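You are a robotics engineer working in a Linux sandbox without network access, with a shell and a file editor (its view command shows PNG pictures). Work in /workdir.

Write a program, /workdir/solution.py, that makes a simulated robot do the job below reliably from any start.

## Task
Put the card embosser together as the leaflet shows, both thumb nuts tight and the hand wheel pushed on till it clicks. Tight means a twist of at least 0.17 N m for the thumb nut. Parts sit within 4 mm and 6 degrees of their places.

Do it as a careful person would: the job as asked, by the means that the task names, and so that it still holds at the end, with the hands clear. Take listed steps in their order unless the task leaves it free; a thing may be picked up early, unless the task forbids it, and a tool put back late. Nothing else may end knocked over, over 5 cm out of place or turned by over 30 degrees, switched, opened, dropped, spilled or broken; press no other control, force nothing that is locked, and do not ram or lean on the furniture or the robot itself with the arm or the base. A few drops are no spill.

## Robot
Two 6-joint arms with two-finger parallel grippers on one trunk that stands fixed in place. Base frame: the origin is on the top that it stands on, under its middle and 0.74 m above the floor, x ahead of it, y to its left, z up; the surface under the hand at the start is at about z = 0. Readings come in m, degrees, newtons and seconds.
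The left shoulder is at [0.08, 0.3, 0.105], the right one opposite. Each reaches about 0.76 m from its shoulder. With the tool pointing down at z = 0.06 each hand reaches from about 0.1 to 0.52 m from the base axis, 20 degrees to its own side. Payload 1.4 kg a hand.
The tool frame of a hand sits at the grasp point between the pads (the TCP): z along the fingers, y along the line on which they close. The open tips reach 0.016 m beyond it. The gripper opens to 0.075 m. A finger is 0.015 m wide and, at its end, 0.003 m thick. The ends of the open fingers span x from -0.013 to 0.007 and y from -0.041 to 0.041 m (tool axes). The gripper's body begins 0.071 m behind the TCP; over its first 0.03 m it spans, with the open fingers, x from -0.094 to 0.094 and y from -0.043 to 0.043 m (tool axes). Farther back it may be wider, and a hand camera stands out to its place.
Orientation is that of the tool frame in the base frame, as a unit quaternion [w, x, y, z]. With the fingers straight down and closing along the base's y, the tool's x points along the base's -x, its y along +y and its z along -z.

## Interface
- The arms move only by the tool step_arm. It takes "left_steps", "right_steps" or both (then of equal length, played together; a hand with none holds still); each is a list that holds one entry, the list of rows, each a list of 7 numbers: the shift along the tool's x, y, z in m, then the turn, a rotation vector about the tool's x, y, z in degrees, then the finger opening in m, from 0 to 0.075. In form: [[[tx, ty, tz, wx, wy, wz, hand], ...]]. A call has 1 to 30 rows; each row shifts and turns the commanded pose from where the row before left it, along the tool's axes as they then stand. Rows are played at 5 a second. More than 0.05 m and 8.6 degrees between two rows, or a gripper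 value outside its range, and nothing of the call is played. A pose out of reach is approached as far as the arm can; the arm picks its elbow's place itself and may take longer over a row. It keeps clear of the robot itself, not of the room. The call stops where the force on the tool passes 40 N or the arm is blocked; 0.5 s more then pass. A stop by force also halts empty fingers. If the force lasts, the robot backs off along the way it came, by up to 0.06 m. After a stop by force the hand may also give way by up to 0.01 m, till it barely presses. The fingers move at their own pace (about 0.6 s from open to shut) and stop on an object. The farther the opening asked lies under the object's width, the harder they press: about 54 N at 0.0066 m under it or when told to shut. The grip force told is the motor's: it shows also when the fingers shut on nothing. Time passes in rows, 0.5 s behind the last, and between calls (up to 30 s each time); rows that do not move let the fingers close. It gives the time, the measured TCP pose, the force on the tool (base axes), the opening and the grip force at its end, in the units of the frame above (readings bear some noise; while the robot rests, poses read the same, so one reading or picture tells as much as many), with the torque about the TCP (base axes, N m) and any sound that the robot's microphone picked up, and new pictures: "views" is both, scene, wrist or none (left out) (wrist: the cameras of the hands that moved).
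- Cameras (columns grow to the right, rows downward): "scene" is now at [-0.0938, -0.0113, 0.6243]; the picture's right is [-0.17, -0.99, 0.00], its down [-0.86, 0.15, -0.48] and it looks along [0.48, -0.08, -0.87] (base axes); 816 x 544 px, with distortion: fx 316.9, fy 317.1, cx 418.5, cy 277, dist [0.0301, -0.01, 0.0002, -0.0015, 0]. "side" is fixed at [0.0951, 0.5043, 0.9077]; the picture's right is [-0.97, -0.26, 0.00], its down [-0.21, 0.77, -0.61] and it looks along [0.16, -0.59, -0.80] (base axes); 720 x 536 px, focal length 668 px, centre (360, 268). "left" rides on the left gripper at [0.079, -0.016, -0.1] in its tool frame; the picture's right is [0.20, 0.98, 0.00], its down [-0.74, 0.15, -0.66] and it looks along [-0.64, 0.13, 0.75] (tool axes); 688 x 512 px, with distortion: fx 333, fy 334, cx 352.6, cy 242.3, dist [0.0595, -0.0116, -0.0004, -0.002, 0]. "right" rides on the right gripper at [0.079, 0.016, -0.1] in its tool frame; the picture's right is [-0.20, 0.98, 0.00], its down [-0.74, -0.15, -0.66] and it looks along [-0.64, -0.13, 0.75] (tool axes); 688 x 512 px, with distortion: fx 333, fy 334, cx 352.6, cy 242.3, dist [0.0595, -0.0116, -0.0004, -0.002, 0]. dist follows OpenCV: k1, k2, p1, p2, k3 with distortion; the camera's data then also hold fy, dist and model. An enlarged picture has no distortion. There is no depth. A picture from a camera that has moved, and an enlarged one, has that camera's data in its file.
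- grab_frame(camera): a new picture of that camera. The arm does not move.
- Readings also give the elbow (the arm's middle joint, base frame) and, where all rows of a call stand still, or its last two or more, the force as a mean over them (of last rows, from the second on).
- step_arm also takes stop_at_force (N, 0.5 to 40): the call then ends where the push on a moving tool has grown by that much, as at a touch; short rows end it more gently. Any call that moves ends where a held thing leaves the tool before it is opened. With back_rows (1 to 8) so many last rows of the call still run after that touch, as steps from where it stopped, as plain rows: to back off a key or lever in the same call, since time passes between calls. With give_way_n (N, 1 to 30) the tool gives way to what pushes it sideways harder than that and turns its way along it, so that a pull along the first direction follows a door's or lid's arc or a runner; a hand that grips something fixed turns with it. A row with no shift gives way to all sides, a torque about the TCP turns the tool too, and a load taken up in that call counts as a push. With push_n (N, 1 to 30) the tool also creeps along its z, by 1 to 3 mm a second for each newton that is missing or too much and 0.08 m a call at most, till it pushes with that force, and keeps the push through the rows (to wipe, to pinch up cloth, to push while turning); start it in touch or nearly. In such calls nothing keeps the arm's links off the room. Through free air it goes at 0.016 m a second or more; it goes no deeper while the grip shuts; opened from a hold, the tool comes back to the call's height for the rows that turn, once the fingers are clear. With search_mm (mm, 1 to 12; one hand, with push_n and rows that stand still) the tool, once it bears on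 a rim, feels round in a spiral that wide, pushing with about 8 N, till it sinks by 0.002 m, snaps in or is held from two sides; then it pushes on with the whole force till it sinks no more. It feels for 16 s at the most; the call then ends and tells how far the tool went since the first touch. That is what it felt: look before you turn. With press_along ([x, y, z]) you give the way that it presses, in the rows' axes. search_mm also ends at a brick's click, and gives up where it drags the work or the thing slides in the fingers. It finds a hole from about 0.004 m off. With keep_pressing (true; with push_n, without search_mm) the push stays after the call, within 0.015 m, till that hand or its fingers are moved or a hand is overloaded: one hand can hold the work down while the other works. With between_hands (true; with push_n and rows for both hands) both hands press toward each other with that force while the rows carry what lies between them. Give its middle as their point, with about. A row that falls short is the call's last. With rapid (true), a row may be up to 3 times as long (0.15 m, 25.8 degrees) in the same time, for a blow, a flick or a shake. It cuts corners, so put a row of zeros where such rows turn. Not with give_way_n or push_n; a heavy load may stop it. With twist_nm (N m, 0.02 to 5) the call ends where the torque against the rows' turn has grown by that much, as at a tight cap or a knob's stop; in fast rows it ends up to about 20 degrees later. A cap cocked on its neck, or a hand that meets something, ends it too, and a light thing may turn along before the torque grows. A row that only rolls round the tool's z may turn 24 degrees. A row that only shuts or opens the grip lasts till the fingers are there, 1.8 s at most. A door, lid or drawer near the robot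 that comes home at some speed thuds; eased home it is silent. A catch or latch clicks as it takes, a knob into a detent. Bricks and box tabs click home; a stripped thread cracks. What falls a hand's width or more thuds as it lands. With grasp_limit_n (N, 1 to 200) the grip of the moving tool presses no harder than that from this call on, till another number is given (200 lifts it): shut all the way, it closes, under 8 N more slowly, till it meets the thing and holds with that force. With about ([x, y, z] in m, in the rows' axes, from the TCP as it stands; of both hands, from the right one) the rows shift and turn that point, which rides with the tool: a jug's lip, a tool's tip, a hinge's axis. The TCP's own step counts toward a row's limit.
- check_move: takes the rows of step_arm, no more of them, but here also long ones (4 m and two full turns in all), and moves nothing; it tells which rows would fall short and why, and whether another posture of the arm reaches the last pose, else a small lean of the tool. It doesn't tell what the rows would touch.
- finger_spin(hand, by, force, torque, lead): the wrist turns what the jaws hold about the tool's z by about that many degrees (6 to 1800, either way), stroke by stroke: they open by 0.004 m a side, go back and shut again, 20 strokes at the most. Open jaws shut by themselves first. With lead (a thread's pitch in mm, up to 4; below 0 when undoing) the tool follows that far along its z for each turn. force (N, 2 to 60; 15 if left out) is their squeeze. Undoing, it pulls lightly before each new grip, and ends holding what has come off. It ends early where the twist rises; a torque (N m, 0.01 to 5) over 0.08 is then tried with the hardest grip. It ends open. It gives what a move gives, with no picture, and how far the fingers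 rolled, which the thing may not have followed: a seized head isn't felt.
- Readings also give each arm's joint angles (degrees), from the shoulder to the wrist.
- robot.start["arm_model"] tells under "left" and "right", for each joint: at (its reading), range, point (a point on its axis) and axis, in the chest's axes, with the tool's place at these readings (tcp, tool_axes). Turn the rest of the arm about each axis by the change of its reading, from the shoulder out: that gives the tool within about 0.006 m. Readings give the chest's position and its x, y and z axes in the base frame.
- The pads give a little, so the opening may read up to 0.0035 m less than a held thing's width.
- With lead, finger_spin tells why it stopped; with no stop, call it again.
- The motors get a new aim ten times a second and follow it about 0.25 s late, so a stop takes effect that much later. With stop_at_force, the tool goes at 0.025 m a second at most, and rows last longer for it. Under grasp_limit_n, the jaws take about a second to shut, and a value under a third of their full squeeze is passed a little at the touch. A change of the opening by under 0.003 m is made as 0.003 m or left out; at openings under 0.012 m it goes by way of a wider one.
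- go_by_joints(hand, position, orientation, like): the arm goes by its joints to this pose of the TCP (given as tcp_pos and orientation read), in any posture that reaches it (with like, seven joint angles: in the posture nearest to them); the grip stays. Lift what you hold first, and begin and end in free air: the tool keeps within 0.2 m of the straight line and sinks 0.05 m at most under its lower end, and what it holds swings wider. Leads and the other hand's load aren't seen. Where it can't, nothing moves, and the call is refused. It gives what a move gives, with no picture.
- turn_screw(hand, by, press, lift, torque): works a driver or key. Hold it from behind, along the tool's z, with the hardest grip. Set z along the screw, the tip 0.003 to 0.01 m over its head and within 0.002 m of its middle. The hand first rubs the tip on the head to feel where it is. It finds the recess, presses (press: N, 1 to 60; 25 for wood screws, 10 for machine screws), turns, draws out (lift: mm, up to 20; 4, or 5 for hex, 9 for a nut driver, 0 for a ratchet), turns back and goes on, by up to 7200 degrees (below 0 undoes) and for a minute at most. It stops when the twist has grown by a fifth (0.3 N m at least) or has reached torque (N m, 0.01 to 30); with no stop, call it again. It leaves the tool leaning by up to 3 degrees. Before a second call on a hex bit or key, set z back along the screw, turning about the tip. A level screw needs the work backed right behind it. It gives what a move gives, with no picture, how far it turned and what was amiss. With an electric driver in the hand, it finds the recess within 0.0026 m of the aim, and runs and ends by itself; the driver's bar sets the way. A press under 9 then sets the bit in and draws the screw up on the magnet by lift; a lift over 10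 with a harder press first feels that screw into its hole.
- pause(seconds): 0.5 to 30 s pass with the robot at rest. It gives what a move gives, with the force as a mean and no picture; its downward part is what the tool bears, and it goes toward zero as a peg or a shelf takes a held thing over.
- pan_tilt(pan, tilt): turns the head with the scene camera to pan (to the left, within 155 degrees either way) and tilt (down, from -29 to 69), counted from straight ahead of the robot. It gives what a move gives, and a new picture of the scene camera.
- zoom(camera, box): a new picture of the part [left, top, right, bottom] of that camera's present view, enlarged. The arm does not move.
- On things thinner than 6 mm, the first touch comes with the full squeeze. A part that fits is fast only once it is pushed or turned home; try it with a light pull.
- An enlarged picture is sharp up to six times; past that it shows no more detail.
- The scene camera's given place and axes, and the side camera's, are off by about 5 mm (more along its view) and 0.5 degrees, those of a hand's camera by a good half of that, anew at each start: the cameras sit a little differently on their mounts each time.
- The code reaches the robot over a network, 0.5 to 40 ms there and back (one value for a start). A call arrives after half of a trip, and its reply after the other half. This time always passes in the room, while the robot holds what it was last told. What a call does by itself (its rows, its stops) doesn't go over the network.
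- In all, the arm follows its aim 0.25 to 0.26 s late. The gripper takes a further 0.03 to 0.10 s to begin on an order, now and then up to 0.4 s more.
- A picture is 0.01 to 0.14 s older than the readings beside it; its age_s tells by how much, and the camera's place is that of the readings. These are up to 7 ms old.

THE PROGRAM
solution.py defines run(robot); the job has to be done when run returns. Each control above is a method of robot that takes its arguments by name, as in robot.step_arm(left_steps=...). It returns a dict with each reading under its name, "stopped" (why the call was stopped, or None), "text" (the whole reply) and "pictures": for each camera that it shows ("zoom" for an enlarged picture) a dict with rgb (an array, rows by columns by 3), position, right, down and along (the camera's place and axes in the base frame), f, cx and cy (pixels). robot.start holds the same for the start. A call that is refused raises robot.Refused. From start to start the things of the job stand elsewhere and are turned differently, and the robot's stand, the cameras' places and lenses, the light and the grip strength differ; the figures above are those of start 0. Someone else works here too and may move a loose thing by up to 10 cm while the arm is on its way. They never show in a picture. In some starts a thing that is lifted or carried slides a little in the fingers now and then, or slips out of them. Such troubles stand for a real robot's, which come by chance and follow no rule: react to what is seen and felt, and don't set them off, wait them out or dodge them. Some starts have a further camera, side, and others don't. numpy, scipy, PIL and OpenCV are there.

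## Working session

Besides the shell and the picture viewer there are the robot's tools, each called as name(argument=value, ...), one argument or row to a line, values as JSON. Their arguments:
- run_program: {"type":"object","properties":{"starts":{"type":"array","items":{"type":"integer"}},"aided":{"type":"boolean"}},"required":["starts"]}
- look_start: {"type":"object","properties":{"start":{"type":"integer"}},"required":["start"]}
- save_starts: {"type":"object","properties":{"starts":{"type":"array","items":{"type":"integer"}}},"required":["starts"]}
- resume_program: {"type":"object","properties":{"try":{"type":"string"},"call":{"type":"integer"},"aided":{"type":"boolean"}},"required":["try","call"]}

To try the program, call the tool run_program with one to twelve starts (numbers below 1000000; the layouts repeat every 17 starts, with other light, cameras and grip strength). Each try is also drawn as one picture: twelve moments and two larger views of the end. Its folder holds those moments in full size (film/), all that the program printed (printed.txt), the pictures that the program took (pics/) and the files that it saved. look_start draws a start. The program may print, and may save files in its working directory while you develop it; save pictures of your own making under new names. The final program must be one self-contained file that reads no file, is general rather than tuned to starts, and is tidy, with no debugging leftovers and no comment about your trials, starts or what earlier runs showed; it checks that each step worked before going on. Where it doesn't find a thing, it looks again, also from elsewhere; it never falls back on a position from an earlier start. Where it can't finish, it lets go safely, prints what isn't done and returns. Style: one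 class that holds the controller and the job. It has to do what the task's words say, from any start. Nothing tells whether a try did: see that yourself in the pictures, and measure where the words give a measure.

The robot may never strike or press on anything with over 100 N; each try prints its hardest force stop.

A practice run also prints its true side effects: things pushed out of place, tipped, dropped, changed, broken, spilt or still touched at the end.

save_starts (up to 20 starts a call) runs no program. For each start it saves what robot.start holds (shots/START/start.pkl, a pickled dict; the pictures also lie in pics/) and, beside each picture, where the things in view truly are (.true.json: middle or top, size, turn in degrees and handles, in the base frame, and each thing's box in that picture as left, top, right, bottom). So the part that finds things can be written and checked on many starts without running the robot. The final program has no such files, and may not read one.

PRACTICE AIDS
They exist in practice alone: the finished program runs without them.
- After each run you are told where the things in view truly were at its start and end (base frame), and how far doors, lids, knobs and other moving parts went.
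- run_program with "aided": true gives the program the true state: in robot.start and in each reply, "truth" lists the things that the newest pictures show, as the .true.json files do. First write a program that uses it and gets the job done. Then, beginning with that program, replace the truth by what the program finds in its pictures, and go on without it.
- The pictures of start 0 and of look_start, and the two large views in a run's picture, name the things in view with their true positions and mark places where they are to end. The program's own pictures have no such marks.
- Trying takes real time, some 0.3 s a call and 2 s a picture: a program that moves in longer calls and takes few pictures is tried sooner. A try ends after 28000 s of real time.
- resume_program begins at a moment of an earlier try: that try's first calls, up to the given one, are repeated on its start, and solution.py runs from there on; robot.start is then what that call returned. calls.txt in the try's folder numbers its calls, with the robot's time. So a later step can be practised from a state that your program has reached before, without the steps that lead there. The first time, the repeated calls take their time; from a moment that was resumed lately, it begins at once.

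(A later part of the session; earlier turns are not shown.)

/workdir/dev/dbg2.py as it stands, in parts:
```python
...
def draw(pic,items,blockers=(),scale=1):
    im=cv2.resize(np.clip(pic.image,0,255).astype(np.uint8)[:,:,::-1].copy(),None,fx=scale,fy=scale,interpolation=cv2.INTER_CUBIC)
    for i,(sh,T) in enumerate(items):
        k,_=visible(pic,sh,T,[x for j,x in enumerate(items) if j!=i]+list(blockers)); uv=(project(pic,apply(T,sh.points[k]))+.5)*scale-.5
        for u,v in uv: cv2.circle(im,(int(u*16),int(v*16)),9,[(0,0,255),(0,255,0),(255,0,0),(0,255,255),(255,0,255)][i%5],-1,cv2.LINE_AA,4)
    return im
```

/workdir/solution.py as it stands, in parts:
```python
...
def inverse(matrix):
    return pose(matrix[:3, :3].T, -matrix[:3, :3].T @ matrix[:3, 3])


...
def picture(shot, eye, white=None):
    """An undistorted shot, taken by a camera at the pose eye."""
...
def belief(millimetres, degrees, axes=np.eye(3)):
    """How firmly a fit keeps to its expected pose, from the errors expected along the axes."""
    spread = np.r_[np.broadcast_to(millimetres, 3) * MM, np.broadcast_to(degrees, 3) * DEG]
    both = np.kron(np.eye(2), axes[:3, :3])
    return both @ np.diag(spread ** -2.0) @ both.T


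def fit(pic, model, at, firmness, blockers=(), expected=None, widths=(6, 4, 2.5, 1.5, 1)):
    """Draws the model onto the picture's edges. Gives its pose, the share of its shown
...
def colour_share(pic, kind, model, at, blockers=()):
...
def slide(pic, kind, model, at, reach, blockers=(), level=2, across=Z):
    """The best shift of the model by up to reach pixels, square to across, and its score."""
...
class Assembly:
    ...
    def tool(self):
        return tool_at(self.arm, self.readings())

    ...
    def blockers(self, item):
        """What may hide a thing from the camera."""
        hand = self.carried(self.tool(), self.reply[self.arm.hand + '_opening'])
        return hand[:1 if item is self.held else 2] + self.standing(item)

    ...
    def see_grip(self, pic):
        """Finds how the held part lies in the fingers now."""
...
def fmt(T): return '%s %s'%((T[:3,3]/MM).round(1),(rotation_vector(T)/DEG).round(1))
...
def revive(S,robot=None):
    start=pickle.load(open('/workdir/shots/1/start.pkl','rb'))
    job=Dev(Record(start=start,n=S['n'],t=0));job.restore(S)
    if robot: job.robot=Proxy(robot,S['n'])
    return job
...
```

```bash
cd /workdir && cat src/a_lib.py
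```

```text
"""Puts the card embosser together with the right arm, guided by its wrist camera.

Things are found by fitting the edges of their models to the camera's pictures. A held part
and the frame are measured in the same picture, so the arm's own errors drop out of each fit.
Poses are 4x4 matrices in metres; model sizes are written in millimetres.
"""
from types import SimpleNamespace as Record

import cv2
import numpy as np
from numpy.lib.stride_tricks import sliding_window_view
from scipy.optimize import least_squares
from scipy.spatial.transform import Rotation

MM = 1e-3
DEG = np.pi / 180
X, Y, Z = np.eye(3)


# ---------------------------------------------------------------- rigid motions

def rotation(vector):
    return cv2.Rodrigues(np.asarray(vector, float))[0]


def rotation_vector(matrix):
    return Rotation.from_matrix(matrix[:3, :3]).as_rotvec()


def pose(axes=np.eye(3), place=(0, 0, 0)):
    matrix = np.eye(4)
    matrix[:3, :3], matrix[:3, 3] = axes, place
    return matrix


def shift(*millimetres):
    return pose(place=np.ravel(millimetres) * MM)


def turn(axis, degrees, about=np.zeros(3)):
    axes = rotation(axis * degrees * DEG)
    return pose(axes, about - axes @ about)


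def inverse(matrix):
    return pose(matrix[:3, :3].T, -matrix[:3, :3].T @ matrix[:3, 3])


def apply(matrix, points):
    return points @ matrix[:3, :3].T + matrix[:3, 3]


def difference(new, old):
    """Shift and rotation vector that lead from one pose to another."""
    return np.r_[new[:3, 3] - old[:3, 3], rotation_vector(new[:3, :3] @ old[:3, :3].T)]


def moved(matrix, step):
    return pose(rotation(step[3:]) @ matrix[:3, :3], matrix[:3, 3] + step[:3])


def norm(vectors):
    return np.linalg.norm(vectors, axis=-1)


def unit(vectors):
    return vectors / (norm(vectors)[..., None] + 1e-12)


# ---------------------------------------------------------------- shapes

def solid(corners, faces, smooth=()):
    """A convex piece. Its smooth edges show only where they form the outline."""
    corners = np.asarray(corners, float) * MM
    planes, owners = [], {}
    for index, face in enumerate(faces):
        rim = corners[face] - corners[face[0]]
        normal = unit(np.cross(rim, np.roll(rim, -1, 0)).sum(0) / MM ** 2)
        normal *= np.sign(normal @ (corners[face[0]] - corners.mean(0)))
        planes.append([*normal, -normal @ corners[face[0]]])
        for ends in zip(face, np.roll(face, -1)):
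            owners.setdefault(tuple(sorted(ends)), []).append(normal)
    edges = [(corners[a], corners[b], *sides, (a, b) not in smooth)
             for (a, b), sides in owners.items()]
    middle = corners.mean(0)
    return Record(edges=edges, corners=corners, planes=np.array(planes), middle=middle,
                  radius=norm(corners - middle).max())


def stack(*sections, axis=2, smooth=False):
    """The convex piece through outlines, each given as (points, place on the axis)."""
    n, m = len(sections[0][0]), len(sections)
    corners = [np.roll([*point, at], axis + 1) for outline, at in sections for point in outline]
    faces = [list(range(n)), list(range((m - 1) * n, m * n))]
    faces += [[j + i, j + (i + 1) % n, j + n + (i + 1) % n, j + n + i]
              for j in range(0, (m - 1) * n, n) for i in range(n)]
    return solid(corners, faces, {(i, i + n) for i in range((m - 1) * n)} if smooth else ())


def rectangle(x0, x1, y0, y1):
    return [(x0, y0), (x1, y0), (x1, y1), (x0, y1)]


def circle(radius, at=(0, 0), n=24):
    angles = np.arange(n) * 2 * np.pi / n
    return at + np.c_[np.cos(angles), np.sin(angles)] * radius * 2 / (1 + np.cos(np.pi / n))


def prism(outline, low, high, axis=2):
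    return stack((outline, low), (outline, high), axis=axis)


def box(x0, x1, y0, y1, z0, z1):
    return prism(rectangle(x0, x1, y0, y1), z0, z1)


def lathe(*profile, at=(0, 0), axis=2, n=24):
    return stack(*[(circle(r, at, n), h) for r, h in profile], axis=axis, smooth=True)


def lines(pairs, normal):
    """Edges drawn on a surface, without a body of their own."""
    return Record(planes=None, edges=[(np.multiply(a, MM), np.multiply(b, MM), normal, normal, True)
                                      for a, b in pairs])


def loop(outline, at, side=1, axis=2):
    points = np.array([np.roll([*point, at], axis + 1) for point in outline])
    return lines(zip(points, np.roll(points, -1, 0)), side * np.eye(3)[axis])


def shape(pieces, spacing=1.0):
    """Pieces joined to a model, with points along its edges and inside it."""
    start, end, one, other, sharp = map(np.array, zip(*[e for p in pieces for e in p.edges]))
    counts = np.maximum(1, norm(end - start) / (spacing * MM)).astype(int)
    edge = np.repeat(np.arange(len(counts)), counts)
    along = np.concatenate([(np.arange(count) + 0.5) / count for count in counts])
    points = start[edge] + along[:, None] * (end - start)[edge]
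    solids = [piece for piece in pieces if piece.planes is not None]
    random, inside = np.random.default_rng(0), np.zeros((0, 3))
    if solids:
        sizes = np.array([np.sort(np.ptp(s.corners, axis=0))[1:].prod() for s in solids]) ** 1.5
        inside = np.array([s.middle + 0.7 * (random.choice(s.corners) - s.middle)
                           for s in random.choice(solids, 40, p=sizes / sizes.sum())])
    middle = (points.min(0) + points.max(0)) / 2
    return Record(points=points, tangents=unit(end - start)[edge], sharp=sharp[edge],
                  sides=np.stack([one[edge], other[edge]]), solids=solids, inside=inside,
                  probes=points[::max(1, round(3 / spacing))], middle=middle,
                  radius=norm(points - middle).max())


def gap_between(first, first_pose, second, second_pose, enough=0.03):
    """How far two shapes stand apart (below zero: overlap), up to enough."""
    least = enough
    for a, a_pose, b, b_pose in ((first, first_pose, second, second_pose),
                                 (second, second_pose, first, first_pose)):
        points = apply(inverse(b_pose) @ a_pose, a.probes)
        points = points[norm(points - b.middle) < b.radius + least]
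        for piece in b.solids if len(points) else ():
            near = points[norm(points - piece.middle) < piece.radius + max(least, 0)]
            if len(near):
                least = min(least, (near @ piece.planes[:, :3].T + piece.planes[:, 3]).max(1).min())
    return least


# ---------------------------------------------------------------- models

def frame_pieces():
    """X leads away from the robot, Y along the rollers to the left, Z up from the table."""
    pieces = [box(-87.6, 51.6, -72.35, 72.35, 0, 11.3)]
    for s in (1, -1):
        pieces += [prism([(12, t * 6.5), (12, t * 30), (100, t * 30), (100, t * 8.5), (96.8, t * 6.5)],
                         s * 54, s * 66, axis=1) for t in (1, -1)]
        pieces += [box(-7.5, 7.5, s * 53.99, s * 66.01, 12, 38),
                   prism([(s * 54, 12), (s * 50.4, 12), (s * 50.4, 33), (s * 54, 36.2)], -14, 14, axis=0),
                   lathe((3, 100), (3, 118), (2, 119), at=(s * 17, s * 60), n=16),
                   box(-80, -28, s * 36, s * 47, 12, 20),
                   loop(rectangle(-78, -30, s * 38, s * 45), 20)]
        pieces += [loop(circle(3.7, (x, s * 62.7), 16), 13.5) for x in (-78.2, 41.8)]
    return pieces


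def block_pieces(height):
    return [box(-11, 11, 6.6, 9.7, 0, height), box(-11, 11, -6.6, -9.7, 0, height),
            box(-6, 6, -6.8, 6.8, 0.01, height - 0.01)]


def part_pieces(kind):
    """Each part in the attitude that it has in the finished embosser."""
    if kind == 'feed table':
        return [box(-22, 22, -43, 43, 45, 48)] + [
            box(-21.99, 21.99, s * 40, s * 43.01, 0, 47.99) for s in (1, -1)]
    if kind == 'rubber roller':
        return [lathe((16, -48), (16, 48), axis=1, n=32), lathe((6, -70), (6, -48), axis=1),
                lathe((6, 48), (6, 72), axis=1), lathe((4, 72), (4, 87), (2, 90), axis=1)]
    if kind == 'fluted roller':
        return [lathe((12.8, -49.6), (16, -47.8), (16, 47.8), (12.8, 49.6), axis=1, n=32)] + [
            lathe((6, s * 49.6), (6, s * 70), axis=1) for s in (1, -1)]
    if kind == 'bridge plate':
        return [box(-26, 26, -73, 73, 0, 8)] + [loop(circle(3.5, (s * 17, s * 60), 16), 8) for s in (1, -1)]
    if kind == 'thumb nut':
        return [lathe((12.2, 4.3), (12.2, 14)), lathe((8, 0), (8, 4.3)), loop(circle(3.2, n=16), 14)]
    if kind == 'hand wheel':
        return [lathe((24, -9), (25.6, -7), (25.6, 7), (24, 9), axis=1, n=32)] + [
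            loop(circle(r), s * 9, s, axis=1) for s in (1, -1) for r in (19.8, 7.9, 4.3)]
    return block_pieces({'bearing block': 21, 'pressure block': 18}[kind])


def hand_pieces(opening):
    """The gripper in tool axes: two fingers, its body and the camera on its stalk."""
    half, pieces = opening / MM / 2, []
    for s in (1, -1):
        tip, knee, root = [(rectangle(back, 7, s * half, s * (half + thick)), z) for back, thick, z in
                           ((-5.5, 2.8, 15.7), (-28.8, 7.5, -11), (-70, 26, -58))]
        pieces += [stack(tip, knee), stack(knee, root)]
    return pieces + [box(-92, 15, -52, 52, -100, -58), box(-120, 10, -43, 43, -190, -100),
                     box(10, 66, 4, 28, -135, -105), box(66, 98, 2, 30, -122, -104)]


def finger_outline(opening):
    """The stretches of the fingers' edges that the wrist camera sees against the room."""
    pairs = []
    for s in (1, -1):
        tip_out, knee, root, tip_in, heel, back = [
            np.array([x, s * (opening / MM / 2 + y), z]) for x, y, z in
            ((7, 2.77, 15.7), (7, 7.5, -11), (7, 24.6, -52), (7, 0, 15.7), (-5.5, -0.3, 15.7),
             (-64.6, 2.7, -52))]
        pairs += [(a + u * (b - a), a + v * (b - a)) for a, b, u, v in (
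            (tip_out, knee, 0.05, 0.95), (knee, root, 0.05, 0.6), (tip_in, tip_out, 0.3, 0.7),
            (tip_in, heel, 0.15, 0.85), (heel, back, 0.04, 0.6))]
    return shape([lines(pairs, X)], 0.7)


# Bounds of log(red / green), log(blue / green) and log(brightness), against the table's grey.
BRASS = ((0.1, -4, -3), (0.68, -0.5, 1))
COLOURS = {
    'frame': ((-1, -0.18, -3), (-0.18, 0.15, 1)),
    'feed table': ((0.17, -0.1, -3), (0.68, 0.32, 1)),
    'rubber roller': ((-0.15, -0.2, -4), (0.25, 0.25, -0.65)),
    'fluted roller': ((-0.1, -0.2, -1.5), (0.16, 0.1, 1)),
    'bearing block': BRASS,
    'pressure block': ((0.62, -0.35, -3), (2, 0.4, 1)),
    'bridge plate': ((-0.14, -0.1, -0.4), (0.1, 0.12, 1)),
    'thumb nut': BRASS,
    'hand wheel': ((0.05, 0.35, -3), (0.6, 1.2, 1)),
}


# ---------------------------------------------------------------- pictures

def picture(shot, eye, white=None):
    """An undistorted shot, taken by a camera at the pose eye."""
    image = cv2.GaussianBlur(shot['rgb'].astype(np.float32), (0, 0), 0.8)
    tone = np.log(np.dstack([(image[..., [0, 2]] + 3) / (image[..., 1:2] + 3), image.mean(2) + 3]))
    if white is None:
        grey = (image.min(2) > 70) & (image.max(2) < 250) & (np.abs(tone[..., :2]).max(2) < 0.25)
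        white = np.median(tone[grey], axis=0) if grey.any() else np.array([0, 0, 5.1])
    return Record(image=image, tone=tone - white, white=white, eye=eye, f=shot['f'], maps={},
                  centre=np.array([shot['cx'], shot['cy']]) - 0.5, size=np.array(image.shape[1::-1]))


def project(pic, points):
    local = apply(inverse(pic.eye), points)
    return local[..., :2] / np.maximum(local[..., 2:], 0.01) * pic.f + pic.centre


def ray(pic, pixel):
    return pic.eye[:3, :3] @ np.r_[(pixel - pic.centre) / pic.f, 1]


def in_picture(pic, pixels):
    return ((pixels > 3) & (pixels < pic.size - 4)).all(-1)


def hidden(pic, points, model, at):
    """Which of the points lie behind the model."""
    back = inverse(at)
    eye = apply(back, pic.eye[:3, 3])
    rays = apply(back, points) - eye
    lengths, rays = norm(rays), unit(rays)
    behind = np.zeros(len(points), bool)
    for piece in model.solids:
        offset = piece.middle - eye
        reach = rays @ offset
        near = np.flatnonzero(~behind & (offset @ offset - reach ** 2 < piece.radius ** 2)
                              & (reach - piece.radius < lengths))
        if len(near):
            slope = rays[near] @ piece.planes[:, :3].T
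            slope[np.abs(slope) < 1e-9] = 1e-9
            cut = -(piece.planes[:, :3] @ eye + piece.planes[:, 3] + 0.05 * MM) / slope
            enter, leave = np.where(slope < 0, cut, 0).max(1), np.where(slope > 0, cut, 9).min(1)
            behind[near] = (enter < leave) & (enter < lengths[near])
    return behind


def visible(pic, model, at, blockers=()):
    """The model's edge points that show, and their share of those that face the camera."""
    facing = (model.sides * (apply(inverse(at), pic.eye[:3, 3]) - model.points)).sum(2) > 0
    shown = np.flatnonzero(np.where(model.sharp, facing.any(0), facing[0] != facing[1]))
    shown = shown[~hidden(pic, apply(at, model.points[shown]), model, at)]
    total = len(shown)
    shown = shown[in_picture(pic, project(pic, apply(at, model.points[shown])))]
    for blocker in blockers:
        shown = shown[~hidden(pic, apply(at, model.points[shown]), *blocker)]
    return shown, len(shown) / max(total, 1)


def edge_pixels(pic, model, at, shown):
    """Where edge points fall in the picture, and the edges' normals there."""
    pixels = project(pic, apply(at, model.points[shown]))
    along = unit(project(pic, apply(at, model.points[shown] + 1e-4 * model.tangents[shown])) - pixels)
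    return pixels, along[:, ::-1] * (-1, 1)


def edges_across(pic, pixels, normals, reach):
    """Offsets and strengths of the four strongest edges across each point."""
    steps = np.arange(-reach - 2.0, reach + 3)
    profile = 0
    for side in (-2, 0, 2):
        spots = (pixels + side * normals[:, ::-1] * (1, -1))[:, None] + steps[:, None] * normals[:, None]
        profile += cv2.remap(pic.image, spots.astype(np.float32), None, cv2.INTER_LINEAR,
                             borderMode=cv2.BORDER_REPLICATE) / 3
    slope = norm(profile[:, 2:] - profile[:, :-2]) / 2
    before, here, after = slope[:, :-2], slope[:, 1:-1], slope[:, 2:]
    strength = here * 8 / np.sqrt(profile[:, 2:-2].mean(2) + 4)
    strength[(here < before) | (here <= after) | (strength < 2)] = 0
    offsets = steps[2:-2] + 0.5 * (before - after) / np.minimum(before - 2 * here + after, -1e-6)
    best = np.argsort(-strength, axis=1)[:, :4]
    return np.take_along_axis(offsets, best, 1), np.take_along_axis(strength, best, 1)


def belief(millimetres, degrees, axes=np.eye(3)):
    """How firmly a fit keeps to its expected pose, from the errors expected along the axes."""
    spread = np.r_[np.broadcast_to(millimetres, 3) * MM, np.broadcast_to(degrees, 3) * DEG]
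    both = np.kron(np.eye(2), axes[:3, :3])
    return both @ np.diag(spread ** -2.0) @ both.T


def fit(pic, model, at, firmness, blockers=(), expected=None, widths=(6, 4, 2.5, 1.5, 1)):
    """Draws the model onto the picture's edges. Gives its pose, the share of its shown
    edges that were found, and the share that shows."""
    middle = pose(place=model.middle)
    expected = (at if expected is None else expected) @ middle
    for width in widths:
        shown, share = visible(pic, model, at, blockers)
        if len(shown) < 12:
            return Record(pose=at, match=0.0, share=share)
        start, normals = edge_pixels(pic, model, at, shown)
        offsets, strengths = edges_across(pic, start, normals, int(2.5 * width + 2))
        rows = np.arange(len(shown))
        for _ in range(5):
            points = apply(at, model.points[shown])
            misses = offsets - ((project(pic, points) - start) * normals).sum(1)[:, None]
            weights = np.minimum(strengths / 8, 1) / (1 + (misses / width) ** 2) ** 2
            best = weights.argmax(1)
            miss, weight = misses[rows, best], weights[rows, best] / (10 * max(width / 2, 0.7) ** 2)
            local = apply(inverse(pic.eye), points)
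            pull = np.c_[normals, -(normals * local[:, :2]).sum(1) / local[:, 2]] * pic.f / local[:, 2:]
            pull = pull @ pic.eye[:3, :3].T
            jacobian = np.c_[pull, np.cross(points - apply(at, model.middle), pull)]
            step = np.linalg.solve(jacobian.T @ (jacobian * weight[:, None]) + firmness,
                                   jacobian.T @ (weight * miss) + firmness @ difference(expected, at @ middle))
            at = moved(at @ middle, step) @ inverse(middle)
    found = (np.abs(miss) < max(1.5, 0.4 * MM * pic.f / local[:, 2].mean())) & (weight > 0)
    return Record(pose=at, match=found.mean(), share=share)


def painted(pic, kind):
    """Which pixels have the colour of that kind of thing."""
    if kind not in pic.maps:
        low, high = COLOURS[kind]
        pic.maps[kind] = ((pic.tone > low) & (pic.tone < high)).all(2).astype(np.float32)
    return pic.maps[kind]


def colour_share(pic, kind, model, at, blockers=()):
    points = apply(at, model.inside)
    for blocker in blockers:
        points = points[~hidden(pic, points, *blocker)]
    pixels = project(pic, points)
    columns, rows = np.round(pixels[in_picture(pic, pixels)]).astype(int).T
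    return painted(pic, kind)[rows, columns].mean() if len(rows) else 0.0


def windows(pic, kind, level, half):
    """Shrunk maps of edges in eight directions and of the kind's colour, as sliding windows."""
    def shrunk(image):
        return cv2.resize(image, None, fx=1 / level, fy=1 / level, interpolation=cv2.INTER_AREA)

    if (kind, level, half) not in pic.maps:
        small = shrunk(np.sqrt(pic.image + 4) * 2)
        gx, gy = cv2.Sobel(small, -1, 1, 0), cv2.Sobel(small, -1, 0, 1)
        xx, xy, yy = (gx * gx).sum(2), (gx * gy).sum(2), (gy * gy).sum(2)
        maps = [np.clip((np.cos(a) * (xx - yy) + 2 * np.sin(a) * xy) / (xx + yy + 9), 0, 1) ** 2
                * np.minimum((xx + yy) / 100, 1) ** 0.25 for a in np.arange(8) * np.pi / 4]
        maps.append(shrunk(painted(pic, kind)) if kind else np.ones_like(xx))
        maps = np.pad(np.float32(maps), ((0, 0), (half, half + 2), (half, half + 2)))
        pic.maps[kind, level, half] = sliding_window_view(maps, (2 * half + 1,) * 2, axis=(1, 2))
    return pic.maps[kind, level, half]


def slide(pic, kind, model, at, reach, blockers=(), level=2, across=Z):
    """The best shift of the model by up to reach pixels, square to across, and its score."""
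    shown, share = visible(pic, model, at, blockers)
    inside = project(pic, apply(at, model.inside))
    inside = inside[in_picture(pic, inside)]
    if len(shown) < 12 or (kind and not len(inside)):
        return Record(pose=at, score=0.0, share=0.0)
    pixels, normals = edge_pixels(pic, model, at, shown[::max(1, len(shown) // 200)])
    half = int(reach / level) + 1
    maps = windows(pic, kind, level, half)
    direction = np.round(np.arctan2(normals[:, 1], normals[:, 0]) * 8 / np.pi).astype(int) % 8
    weight = (np.bincount(direction, minlength=8) + 8.0)[direction] ** -0.5
    columns, rows = ((pixels + 0.5) // level).astype(int).T
    score = np.tensordot(weight / weight.sum(), maps[direction, rows, columns], 1)
    if kind:
        columns, rows = ((inside + 0.5) // level).astype(int).T
        score *= 0.25 + 0.75 * maps[8, rows, columns].mean(0)
    steps = np.linspace(-1, 1, 2 * half + 1)
    score *= 1 - 0.05 * (steps[:, None] ** 2 + steps ** 2)
    row, column = np.unravel_index(score.argmax(), score.shape)
    spot, eye = apply(at, model.points[shown]).mean(0), pic.eye[:3, 3]
    way = ray(pic, project(pic, spot) + level * (np.array([column, row]) - half))
    step = eye + way * ((spot - eye) @ across) / (way @ across) - spot
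    return Record(pose=pose(place=step) @ at, score=score[row, column], share=share)
```

```bash
cd /workdir && cat src/mk.sh; cat dev/dbg2.py dev/t22.py mont.py; tail -20 runs/011_start2/printed.txt; ls runs/011_start2 shots/1; df -h /workdir /tmp | cat
```

```text
#!/bin/sh
# mk.sh [extra.py]: development build; mk.sh final: the program alone
cd /workdir/src
if [ "$1" = final ]; then cat a_lib.py b_arm.py c_job.py > ../solution.py; else cat a_lib.py b_arm.py c_job.py z_dev.py $1 > ../solution.py; fi
python3 -m py_compile ../solution.py
import sys,pickle,json,time,glob; sys.path.insert(0,'/workdir')
from mont import mont
np.set_printoptions(precision=4,suppress=True,linewidth=170)
def undist(d):
    if 'dist' not in d: return d
    Km=np.array([[d['f'],0,d['cx']-.5],[0,d.get('fy',d['f']),d['cy']-.5],[0,0,1]]);Kn=Km.copy();Kn[1,1]=d['f']
    m=cv2.initUndistortRectifyMap(Km,np.array(d['dist'],float),None,Kn,d['rgb'].shape[1::-1],cv2.CV_32FC1)
    return dict(d,rgb=cv2.remap(d['rgb'],*m,cv2.INTER_LINEAR,borderMode=cv2.BORDER_REPLICATE))
def eye_of(d): return pose(Rotation.from_matrix(np.c_[d['right'],d['down'],d['along']]).as_matrix(),d['position'])
def draw(pic,items,blockers=(),scale=1):
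    im=cv2.resize(np.clip(pic.image,0,255).astype(np.uint8)[:,:,::-1].copy(),None,fx=scale,fy=scale,interpolation=cv2.INTER_CUBIC)
    for i,(sh,T) in enumerate(items):
        k,_=visible(pic,sh,T,[x for j,x in enumerate(items) if j!=i]+list(blockers)); uv=(project(pic,apply(T,sh.points[k]))+.5)*scale-.5
        for u,v in uv: cv2.circle(im,(int(u*16),int(v*16)),9,[(0,0,255),(0,255,0),(255,0,0),(0,255,255),(255,0,255)][i%5],-1,cv2.LINE_AA,4)
    return im
exec(open('../solution.py').read());exec(open('dbg2.py').read())
NAMES={'rubber roller':(0,-10,0),'fluted roller':(0,0,0),'bearing block':(0,0,-10.5),'pressure block':(0,0,-9),'bridge plate':(0,0,-4),'feed table':(0,0,-24),'thumb nut':(0,0,-7),'hand wheel':(0,0,0)}
def layout(n):
    tr={}
    for f in glob.glob(f'../shots/{n}/pics/*.true.json'):
        T=json.load(open(f));T=T if isinstance(T,list) else T.get('things',T)
        for t in T:
            L=tr.setdefault(t['name'],[])
            if all(norm(np.array(t['centre'])-u['centre'])>.005 for u in L): L.append(t)
    S=pickle.load(open(f'../shots/{n}/start.pkl','rb'));j=Dev(Record(start=S,n=0))
    j.frame.pose=shift(378,-63,0) if tr['leaflet'][0]['centre'][0]>0.6 else shift(328,-13,0)
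    R=turn(Z,tr['parts board'][0]['yaw']+90)
    for p in j.parts:
        if tr.get(p.kind): t=tr[p.kind].pop();p.pose=pose(place=t['centre'])@R@shift(NAMES[p.kind])
    return j
if __name__=='__main__':
  for n in map(int,sys.argv[1:]):
    j=layout(n);out=[];t=time.time()
    for p in j.parts:
        if p.pose is None: out.append(p.kind[:4]+' ?');continue
        pl=j.choose_grip(p,p.pose,lambda g:j.ease_seated(p,g));p.twin=pl.twin_there
        g=pl.tool;yaw=np.degrees(np.arctan2(-g[0,1],g[1,1]));tilt=np.degrees(np.arcsin(g[2,0]))
        out.append('%s %.0f (%.0f,%.0f,%.0f)'%(p.kind[:4],pl.ease,yaw,-tilt,(g@shift(0,0,8))[1,3]*1e3))
        p.pose=j.seated(p)
    print(n,' '.join(out),'%.0fs'%(time.time()-t))
import sys,cv2,numpy as np
def mont(files,out,cols=3,scale=1.0,label=True):
    ims=[cv2.imread(f) if isinstance(f,str) else f for f in files]
    ims=[cv2.resize(i,None,fx=scale,fy=scale,interpolation=cv2.INTER_AREA if scale<1 else cv2.INTER_CUBIC) for i in ims]
    h=max(i.shape[0] for i in ims); w=max(i.shape[1] for i in ims)
    rows=(len(ims)+cols-1)//cols
    M=np.zeros((rows*h,cols*w,3),np.uint8)
    for k,i in enumerate(ims):
        r,c=divmod(k,cols); M[r*h:r*h+i.shape[0],c*w:c*w+i.shape[1]]=i
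        if label:
            t=files[k].split('/')[-1] if isinstance(files[k],str) else str(k)
            cv2.putText(M,t,(c*w+4,r*h+14),cv2.FONT_HERSHEY_SIMPLEX,0.45,(0,255,255),1)
    cv2.imwrite(out,M)
if __name__=='__main__':
    mont(sys.argv[4:],sys.argv[1],int(sys.argv[2]),float(sys.argv[3]))
   see 12 frame match 0.93 colour 1.00 share 0.70  moved [-1.2  8.2  3.1] [ 0.3 -0.1  0. ]
[[ 1.2 -0.3 -0.7 -0.1  0.4 -0.4]
 [ 1.3  0.5 -0.2  0.   0.4 -1. ]
 [-1.6 -0.8  1.6  0.8 -0.4 -0.2]
 [ 0.5  1.8 -0.1 -0.2  0.1  1. ]
 [-1.4 -1.2 -0.5 -0.  -0.   1. ]]
offset [-0.    0.1  -0.33 -1.19  2.18  1.3 ] mount [0.1 0.2 5.8] [ 0.  -0.  -0.1] frame [339.2 -18.3  -0.1] [ 0.  0. -1.]
   search 15 rubber roller 2.8s match 0.87 colour 0.94 share 0.84 [ 358.5 -289.4   17.8] [-1.1 -0.   5. ]
   search 15 bridge plate 3.7s match 0.94 colour 0.77 share 0.79 [ 286.7 -247.1   14.4] [-1.  -0.2  5.5]
   search 15 fluted roller 2.7s match 0.93 colour 1.00 share 1.00 [ 421.4 -283.    19.4] [0.5 0.3 6. ]
   search 15 feed table 1.1s match 0.86 colour 1.00 share 1.00 [ 193.7 -228.8    3.5] [-0.6  0.5  5.5]
   search 15 hand wheel 0.2s None
   search 15 bearing block 0.4s match 0.96 colour 1.00 share 1.00 [ 237.6 -353.7    2.5] [-0.6  0.7  3.8]
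   search 15 bearing block 0.4s match 0.89 colour 1.00 share 1.00 [ 233.5 -307.8    2.6] [-0.3  0.6  3.5]
   search 15 pressure block 0.4s match 0.84 colour 1.00 share 1.00 [ 191.  -357.2    3.9] [-0.8  0.3  4.2]
   search 15 pressure block 0.3s match 0.80 colour 1.00 share 0.86 [ 186.8 -312.1    3.3] [-0.2 -0.2  4.6]
   search 15 thumb nut 0.2s match 0.98 colour 1.00 share 1.00 [ 195.  -400.5    5.4] [  -0.7   -0.9 -180. ]
   search 15 thumb nut 0.1s match 1.00 colour 1.00 share 0.72 [ 244.9 -397.5    4.6] [ -0.1   0.3 179.8]
   search 17 hand wheel 0.5s match 0.88 colour 1.00 share 0.64 [ 300.9 -379.5   32. ] [-0.1 -0.   5.8]
== call 17 t 37 real 35 end
runs/011_start2:
calls.txt
film
film.png
o002.jpg
o004.jpg
o006.jpg
o008.jpg
o010.jpg
o012.jpg
o015.jpg
o017.jpg
p002.pkl
p004.pkl
p006.pkl
p008.pkl
p010.pkl
p012.pkl
p015.pkl
p017.pkl
pics
printed.txt
s017.pkl
solution.py

shots/1:
pics
start.pkl
Filesystem      Size  Used Avail Use% Mounted on
/dev/vda        252G  2.4G   79G   3% /
/dev/vda        252G  2.4G   79G   3% /
```

View /workdir/start0/pics/000_scene.png

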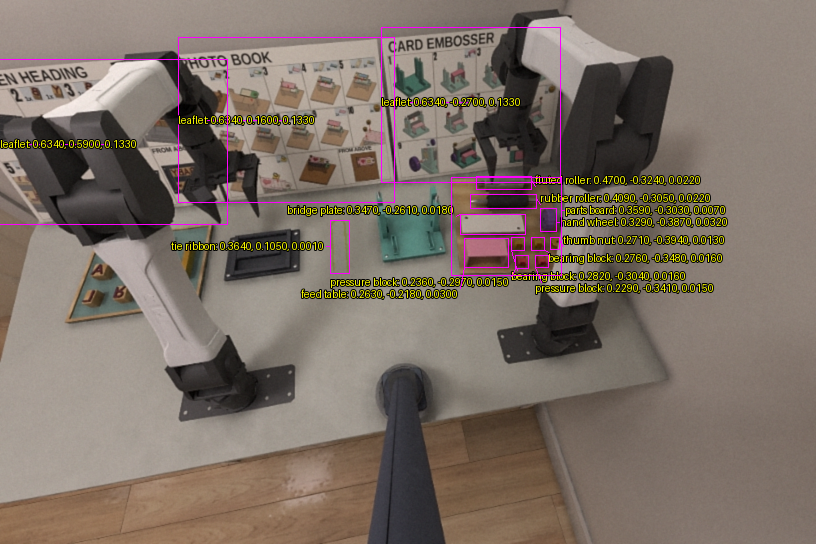

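```bash
cd /workdir && cp src/mk.sh mk.sh && ./mk.sh && echo ok
```

```text
ok
```

run_program(
  starts=[1],
)

```text
start 1: the program ran to its end; ended at 125 s after 58 calls; force stops 0; side effects: emboss lower is still touched; picture: runs/012_start1/film.png
truly, at the start (base frame, m): rubber roller middle [0.406, -0.261, 0.022], turned -179.0 degrees; fluted roller middle [0.469, -0.27, 0.022], turned -179.0 degrees; bearing block middle [0.281, -0.28, 0.016], turned -89.0 degrees; pressure block middle [0.234, -0.281, 0.015], turned -89.0 degrees; bearing block middle [0.281, -0.325, 0.016], turned -89.0 degrees; pressure block middle [0.234, -0.326, 0.015], turned -89.0 degrees; bridge plate middle [0.338, -0.227, 0.018], turned -89.0 degrees; feed table middle [0.247, -0.199, 0.03], turned -89.0 degrees; thumb nut middle [0.284, -0.371, 0.013], turned -89.0 degrees; thumb nut middle [0.234, -0.372, 0.013], turned -89.0 degrees; hand wheel middle [0.34, -0.355, 0.032], turned 1.0 degrees; parts board middle [0.356, -0.267, 0.007], turned -89.0 degrees; tie ribbon middle [0.364, 0.105, 0.001]; leaflet middle [0.634, -0.27, 0.133], turned -90.0 degrees; leaflet middle [0.634, 0.16, 0.133], turned -90.0 degrees; leaflet middle [0.634, 0.59, 0.133], turned -90.0 degrees
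truly, at the end (base frame, m): rubber roller middle [0.381, -0.056, 0.125], turned -172.0 degrees; fluted roller middle [0.469, -0.27, 0.022], turned -179.0 degrees; bearing block middle [0.281, -0.28, 0.016], turned -89.0 degrees; pressure block middle [0.234, -0.281, 0.015], turned -89.0 degrees; bearing block middle [0.281, -0.325, 0.016], turned -89.0 degrees; pressure block middle [0.234, -0.326, 0.015], turned -89.0 degrees; bridge plate middle [0.338, -0.227, 0.018], turned -89.0 degrees; feed table middle [0.326, -0.065, 0.038], turned -90.0 degrees; thumb nut middle [0.284, -0.371, 0.013], turned -89.0 degrees; thumb nut middle [0.234, -0.372, 0.013], turned -89.0 degrees; hand wheel middle [0.34, -0.355, 0.032], turned 1.0 degrees; tie ribbon middle [0.364, 0.105, 0.001]; parts board middle [0.356, -0.267, 0.007], turned -89.0 degrees; leaflet middle [0.634, 0.16, 0.133], turned -90.0 degrees; leaflet middle [0.634, -0.27, 0.133], turned -90.0 degrees; leaflet middle [0.634, 0.59, 0.133], turned -90.0 degrees
e 0.89  moved [ 0.   0.1 -0.1] [ 0.1 -0.1 -0. ]
   see 37 frame match 0.82 colour 1.00 share 0.41  moved [ 0.5 -0.9 -0.3] [-0.   0.  -0.1]
  line up 37 height 3.0 off [-0.73  0.14 -0.09] joints [ 0.02  0.2   0.25 -0.1   0.15  0.12] grip [ 7.9 -0.1 52.4] [ 121.9 -122.3  -10.8]
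  sunk [ 0.02  1.19 -0.09  0.01 -0.01  0.  ] wanted 1.7022427176617576 off [-1.24 -0.09  3.8 ]
   see 39 feed table match 0.81 colour 1.00 share 0.82  moved [-0. -0.  0.] [-0.   0.1 -0. ]
   see 39 frame match 0.84 colour 1.00 share 0.40  moved [-0.3  0.1 -0.6] [-0.1  0.1  0. ]
  seen [-0.92 -0.19  4.23]
  down [1.06 1.05 1.99] [0.6, 1.7, 1.1]
   see 41 feed table match 0.81 colour 1.00 share 0.80  moved [ 0.  0. -0.] [ 0. -0. -0.]
   see 41 frame match 0.83 colour 1.00 share 0.38  moved [ 0.4 -0.2 -0.7] [ 0.2 -0.1 -0.2]
  seen [0.45 0.93 2.8 ]
   see 45 frame match 0.91 colour 1.00 share 0.43  moved [-0.7 -0.7  1.8] [-0.2  0.1  0.1]
   see 45 feed table match 0.80 colour 1.00 share 0.91  moved [ 0.4  0.  -0.6] [ 0.1 -0.1 -0.3]
  placed [ 0.4  0.  -0.6] [ 0.1 -0.2 -0.3]
== call 45 t 96 real 77 rubber roller
  plan rubber roller ease 1.2 [-0.  -1.3  7.6] [ 7.9 -7.9 89.8]
   see 47 rubber roller match 0.85 colour 0.98 share 0.93  moved [2.5 2.6 0.8] [2.3 0.1 2.1]
   see 50 rubber roller match 0.76 colour 1.00 share 1.00  moved [-1.7  1.1 -0.3] [-0.7 -0.  -0.4]
  grasp miss [-3.3   1.11 -7.57] [-0.51  0.86 -0.41]
   see 52 rubber roller match 0.82 colour 1.00 share 1.00  moved [-0.7  1.6  1. ] [-0.3 -0.   0.1]
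  grasp miss [-3.08  1.71 -2.66] [-0.43  0.77  0.05]
   see 54 rubber roller match 0.82 colour 1.00 share 1.00  moved [ 0.   0.1 -0. ] [-0.1  0.1  0. ]
  grasp miss [-0.08 -0.52  0.77] [-0.11  0.06  0.02]
  gripped 0.0312 48.8
   see 58 rubber roller match 0.82 colour 1.00 share 0.86  moved [ 0.  -0.2 -0.6] [ 0.1  0.6 -0.2]
   see 58 frame NONE
Traceback (most recent call last):
  File "solution.py", line 1138, in run
    try: main(job)
         ~~~~^^^^^
  File "solution.py", line 1141, in main
    def main(job): job.run()
                   ~~~~~~~^^
  File "solution.py", line 1070, in run
    self.fit_part(part)
    ~~~~~~~~~~~~~^^^^^^
  File "solution.py", line 1059, in fit_part
    self.insert(part)
    ~~~~~~~~~~~^^^^^^
  File "solution.py", line 1032, in insert
    self.see_both(part)
    ~~~~~~~~~~~~~^^^^^^
  File "solution.py", line 1001, in see_both
    raise RuntimeError("the frame isn't to be seen")
RuntimeError: the frame isn't to be seen

== call 58 t 124 real 96 end
```

```bash
cd /workdir && sed -n 24,70p runs/012_start1/printed.txt | cut -c1-200; cd runs/012_start1; ls o*.jpg; python3 ../../mont.py /workdir/v/a.jpg 2 1 o033.jpg o041.jpg o054.jpg o058.jpg
```

```text
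   search 17 hand wheel 0.5s match 0.76 colour 1.00 share 1.00 [ 338.9 -358.7   30.3] [-0.8  0.   1.6]
== call 17 t 38 real 36 feed table
  plan feed table ease 4.0 [-0.  -1.2 53.1] [ 7.9 -7.9 89.8]
   see 19 feed table match 0.80 colour 1.00 share 1.00  moved [2.  3.7 0.2] [ 0.3 -0.6  1.9]
   see 22 feed table match 0.85 colour 1.00 share 1.00  moved [-1.8 -0.2  1.1] [ 0.2  0.4 -0.2]
  grasp miss [ 0.01  2.39 -0.17] [ 0.82 -0.03  0.1 ]
   see 24 feed table match 0.84 colour 1.00 share 1.00  moved [-0.1 -1.1  0.9] [-0.   0.1 -0.3]
  grasp miss [1.29 0.2  1.85] [ 0.3  -0.25 -0.44]
   see 26 feed table match 0.84 colour 1.00 share 1.00  moved [-0.2  0.1 -0.1] [ 0.  0. -0.]
  grasp miss [-0.    0.18  0.01] [ 0.06 -0.01  0.16]
  gripped 0.0429 49.6
   see 30 feed table match 0.80 colour 1.00 share 0.89  moved [ 0.2 -0.2  0.1] [-0.  -0.  -0.1]
   see 30 frame match 0.85 colour 1.00 share 0.48  moved [ 2.2  2.3 -1.8] [ 0.2 -0.4 -0.1]
   see 33 feed table match 0.84 colour 1.00 share 0.88  moved [-0.   0.1 -0. ] [ 0.1 -0.1  0. ]
   see 33 frame match 0.84 colour 1.00 share 0.40  moved [-2.2  0.1  3.7] [0.  0.2 0.5]
  line up 33 height 0.8 off [ 2.54  1.98 -0.75] joints [ 0.16 -0.06  0.15 -0.16 -0.07 -0.08] grip [ 7.8 -0.1 52.5] [ 121.9 -122.4  -10.7]
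   see 35 feed table match 0.84 colour 1.00 share 0.89  moved [-0.  -0.1  0.1] [-0.1  0.1 -0. ]
   see 35 frame match 0.82 colour 1.00 share 0.41  moved [0.2 0.1 0.4] [ 0.1 -0.1  0. ]
  line up 35 height 2.8 off [-1.45 -0.38 -0.21] joints [ 0.17  0.19  0.19 -0.    0.1   0.1 ] grip [ 8.  -0.1 52.3] [ 121.8 -122.3  -10.7]
   see 37 feed table match 0.84 colour 1.00 share 0.89  moved [ 0.   0.1 -0.1] [ 0.1 -0.1 -0. ]
   see 37 frame match 0.82 colour 1.00 share 0.41  moved [ 0.5 -0.9 -0.3] [-0.   0.  -0.1]
  line up 37 height 3.0 off [-0.73  0.14 -0.09] joints [ 0.02  0.2   0.25 -0.1   0.15  0.12] grip [ 7.9 -0.1 52.4] [ 121.9 -122.3  -10.8]
  sunk [ 0.02  1.19 -0.09  0.01 -0.01  0.  ] wanted 1.7022427176617576 off [-1.24 -0.09  3.8 ]
   see 39 feed table match 0.81 colour 1.00 share 0.82  moved [-0. -0.  0.] [-0.   0.1 -0. ]
   see 39 frame match 0.84 colour 1.00 share 0.40  moved [-0.3  0.1 -0.6] [-0.1  0.1  0. ]
  seen [-0.92 -0.19  4.23]
  down [1.06 1.05 1.99] [0.6, 1.7, 1.1]
   see 41 feed table match 0.81 colour 1.00 share 0.80  moved [ 0.  0. -0.] [ 0. -0. -0.]
   see 41 frame match 0.83 colour 1.00 share 0.38  moved [ 0.4 -0.2 -0.7] [ 0.2 -0.1 -0.2]
  seen [0.45 0.93 2.8 ]
   see 45 frame match 0.91 colour 1.00 share 0.43  moved [-0.7 -0.7  1.8] [-0.2  0.1  0.1]
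   see 45 feed table match 0.80 colour 1.00 share 0.91  moved [ 0.4  0.  -0.6] [ 0.1 -0.1 -0.3]
  placed [ 0.4  0.  -0.6] [ 0.1 -0.2 -0.3]
== call 45 t 96 real 77 rubber roller
  plan rubber roller ease 1.2 [-0.  -1.3  7.6] [ 7.9 -7.9 89.8]
   see 47 rubber roller match 0.85 colour 0.98 share 0.93  moved [2.5 2.6 0.8] [2.3 0.1 2.1]
   see 50 rubber roller match 0.76 colour 1.00 share 1.00  moved [-1.7  1.1 -0.3] [-0.7 -0.  -0.4]
  grasp miss [-3.3   1.11 -7.57] [-0.51  0.86 -0.41]
   see 52 rubber roller match 0.82 colour 1.00 share 1.00  moved [-0.7  1.6  1. ] [-0.3 -0.   0.1]
  grasp miss [-3.08  1.71 -2.66] [-0.43  0.77  0.05]
   see 54 rubber roller match 0.82 colour 1.00 share 1.00  moved [ 0.   0.1 -0. ] [-0.1  0.1  0. ]
  grasp miss [-0.08 -0.52  0.77] [-0.11  0.06  0.02]
  gripped 0.0312 48.8
   see 58 rubber roller match 0.82 colour 1.00 share 0.86  moved [ 0.  -0.2 -0.6] [ 0.1  0.6 -0.2]
   see 58 frame NONE
Traceback (most recent call last):
  File "solution.py", line 1138, in run
o002.jpg
o004.jpg
o006.jpg
o008.jpg
o010.jpg
o012.jpg
o015.jpg
o017.jpg
o019.jpg
o022.jpg
o024.jpg
o026.jpg
o030.jpg
o033.jpg
o035.jpg
o037.jpg
o039.jpg
o041.jpg
o045.jpg
o047.jpg
o050.jpg
o052.jpg
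o054.jpg
o058.jpg
```

View /workdir/v/a.jpg

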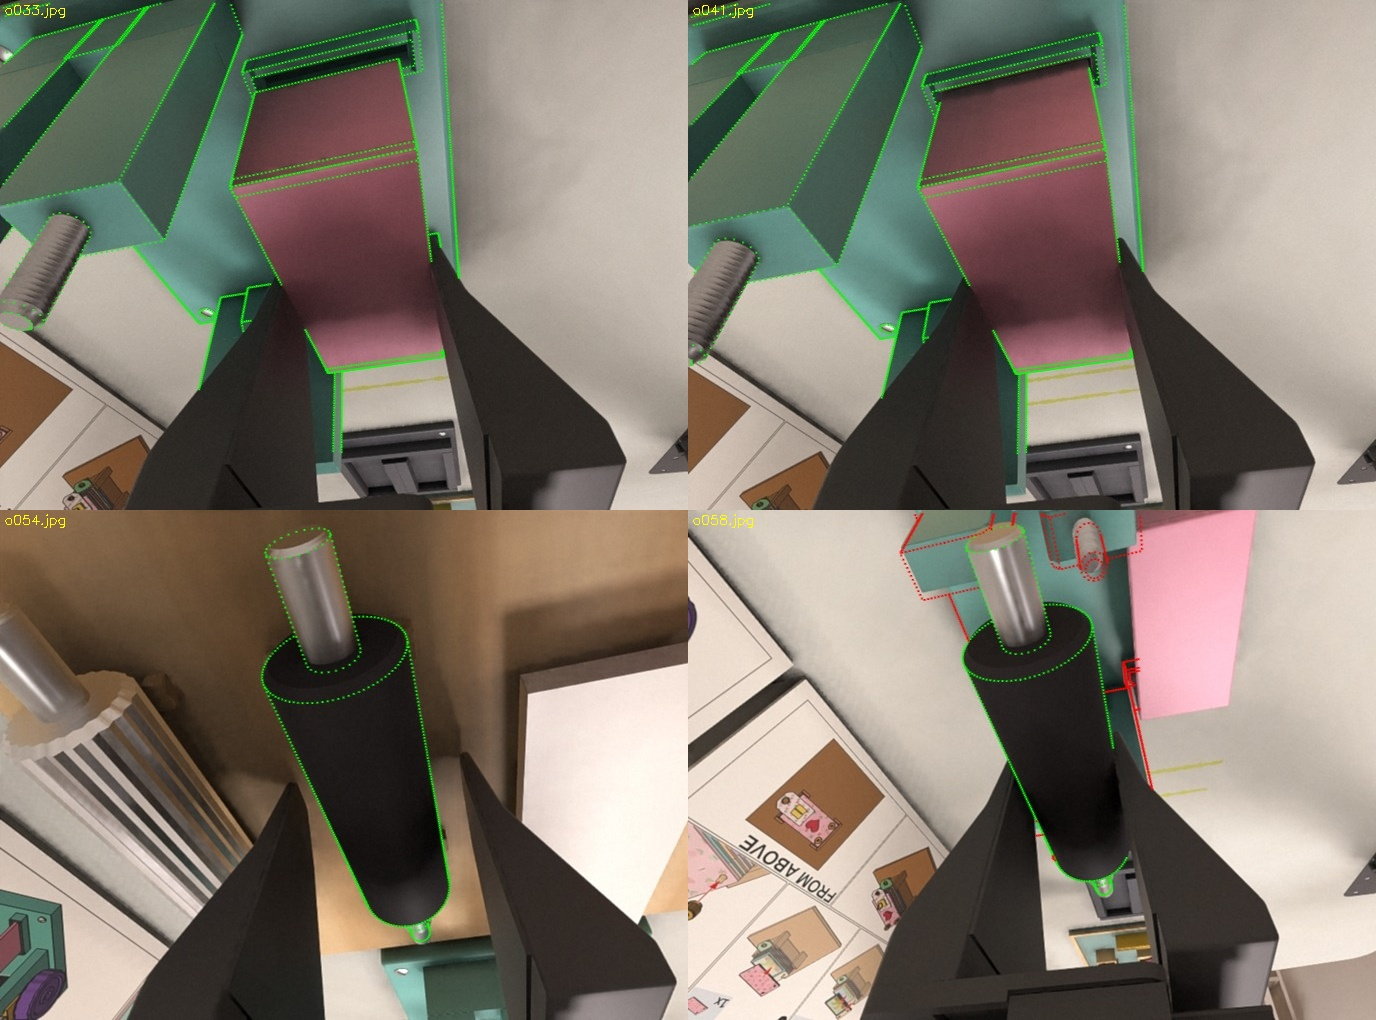

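```bash
cd /workdir/dev && cat > off.py <<'EOF'
exec(open('/workdir/solution.py').read());exec(open('/workdir/dev/dbg2.py').read())
def load(run,n):
    png,shot,state=pickle.load(open(f'/workdir/runs/{run}/p{n:03d}.pkl','rb'))
    job=revive(pickle.loads(state));shot['rgb']=cv2.imdecode(png,1)
    pic=picture(shot,job.tool()@job.arm.mount,job.white);pic.n=n;pic.items=[];pic.rgb=shot['rgb']
    return job,pic
EOF
cat > t24.py <<'EOF'
exec(open('off.py').read())
job,pic=load('012_start1',58)
job.see_grip(pic)
it=job.frame;b=job.blockers(it)
f=fit(pic,it.model,it.pose,belief(4,.7),b);print(f.match,f.share,colour_share(pic,'frame',it.model,f.pose,b),fmt(inverse(it.pose)@f.pose))
g=slide(pic,'frame',it.model,it.pose,30,b,2,pic.eye[:3,2]);print(g.score,fmt(inverse(it.pose)@g.pose))
f=fit(pic,it.model,g.pose,belief(4,.7),b,it.pose);print(f.match,f.share,colour_share(pic,'frame',it.model,f.pose,b),fmt(inverse(it.pose)@f.pose))
cv2.imwrite('../v/a.jpg',draw(pic,[(it.model,f.pose)],b,1.5))
EOF
python3 t24.py
```

```text
   see 58 rubber roller match 0.82 colour 1.00 share 0.86  moved [ 0.  -0.2 -0.6] [ 0.1  0.6 -0.2]
0.9271070615034168 0.15485008818342152 0.0 [ 1.   0.1 -4.1] [ 0.1  0.  -0.2]
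0.1273475421703351 [ 0.4 -1.6 -1.8] [0. 0. 0.]
0.9271070615034168 0.15485008818342152 0.0 [ 1.   0.1 -4.1] [ 0.1  0.  -0.2]
```

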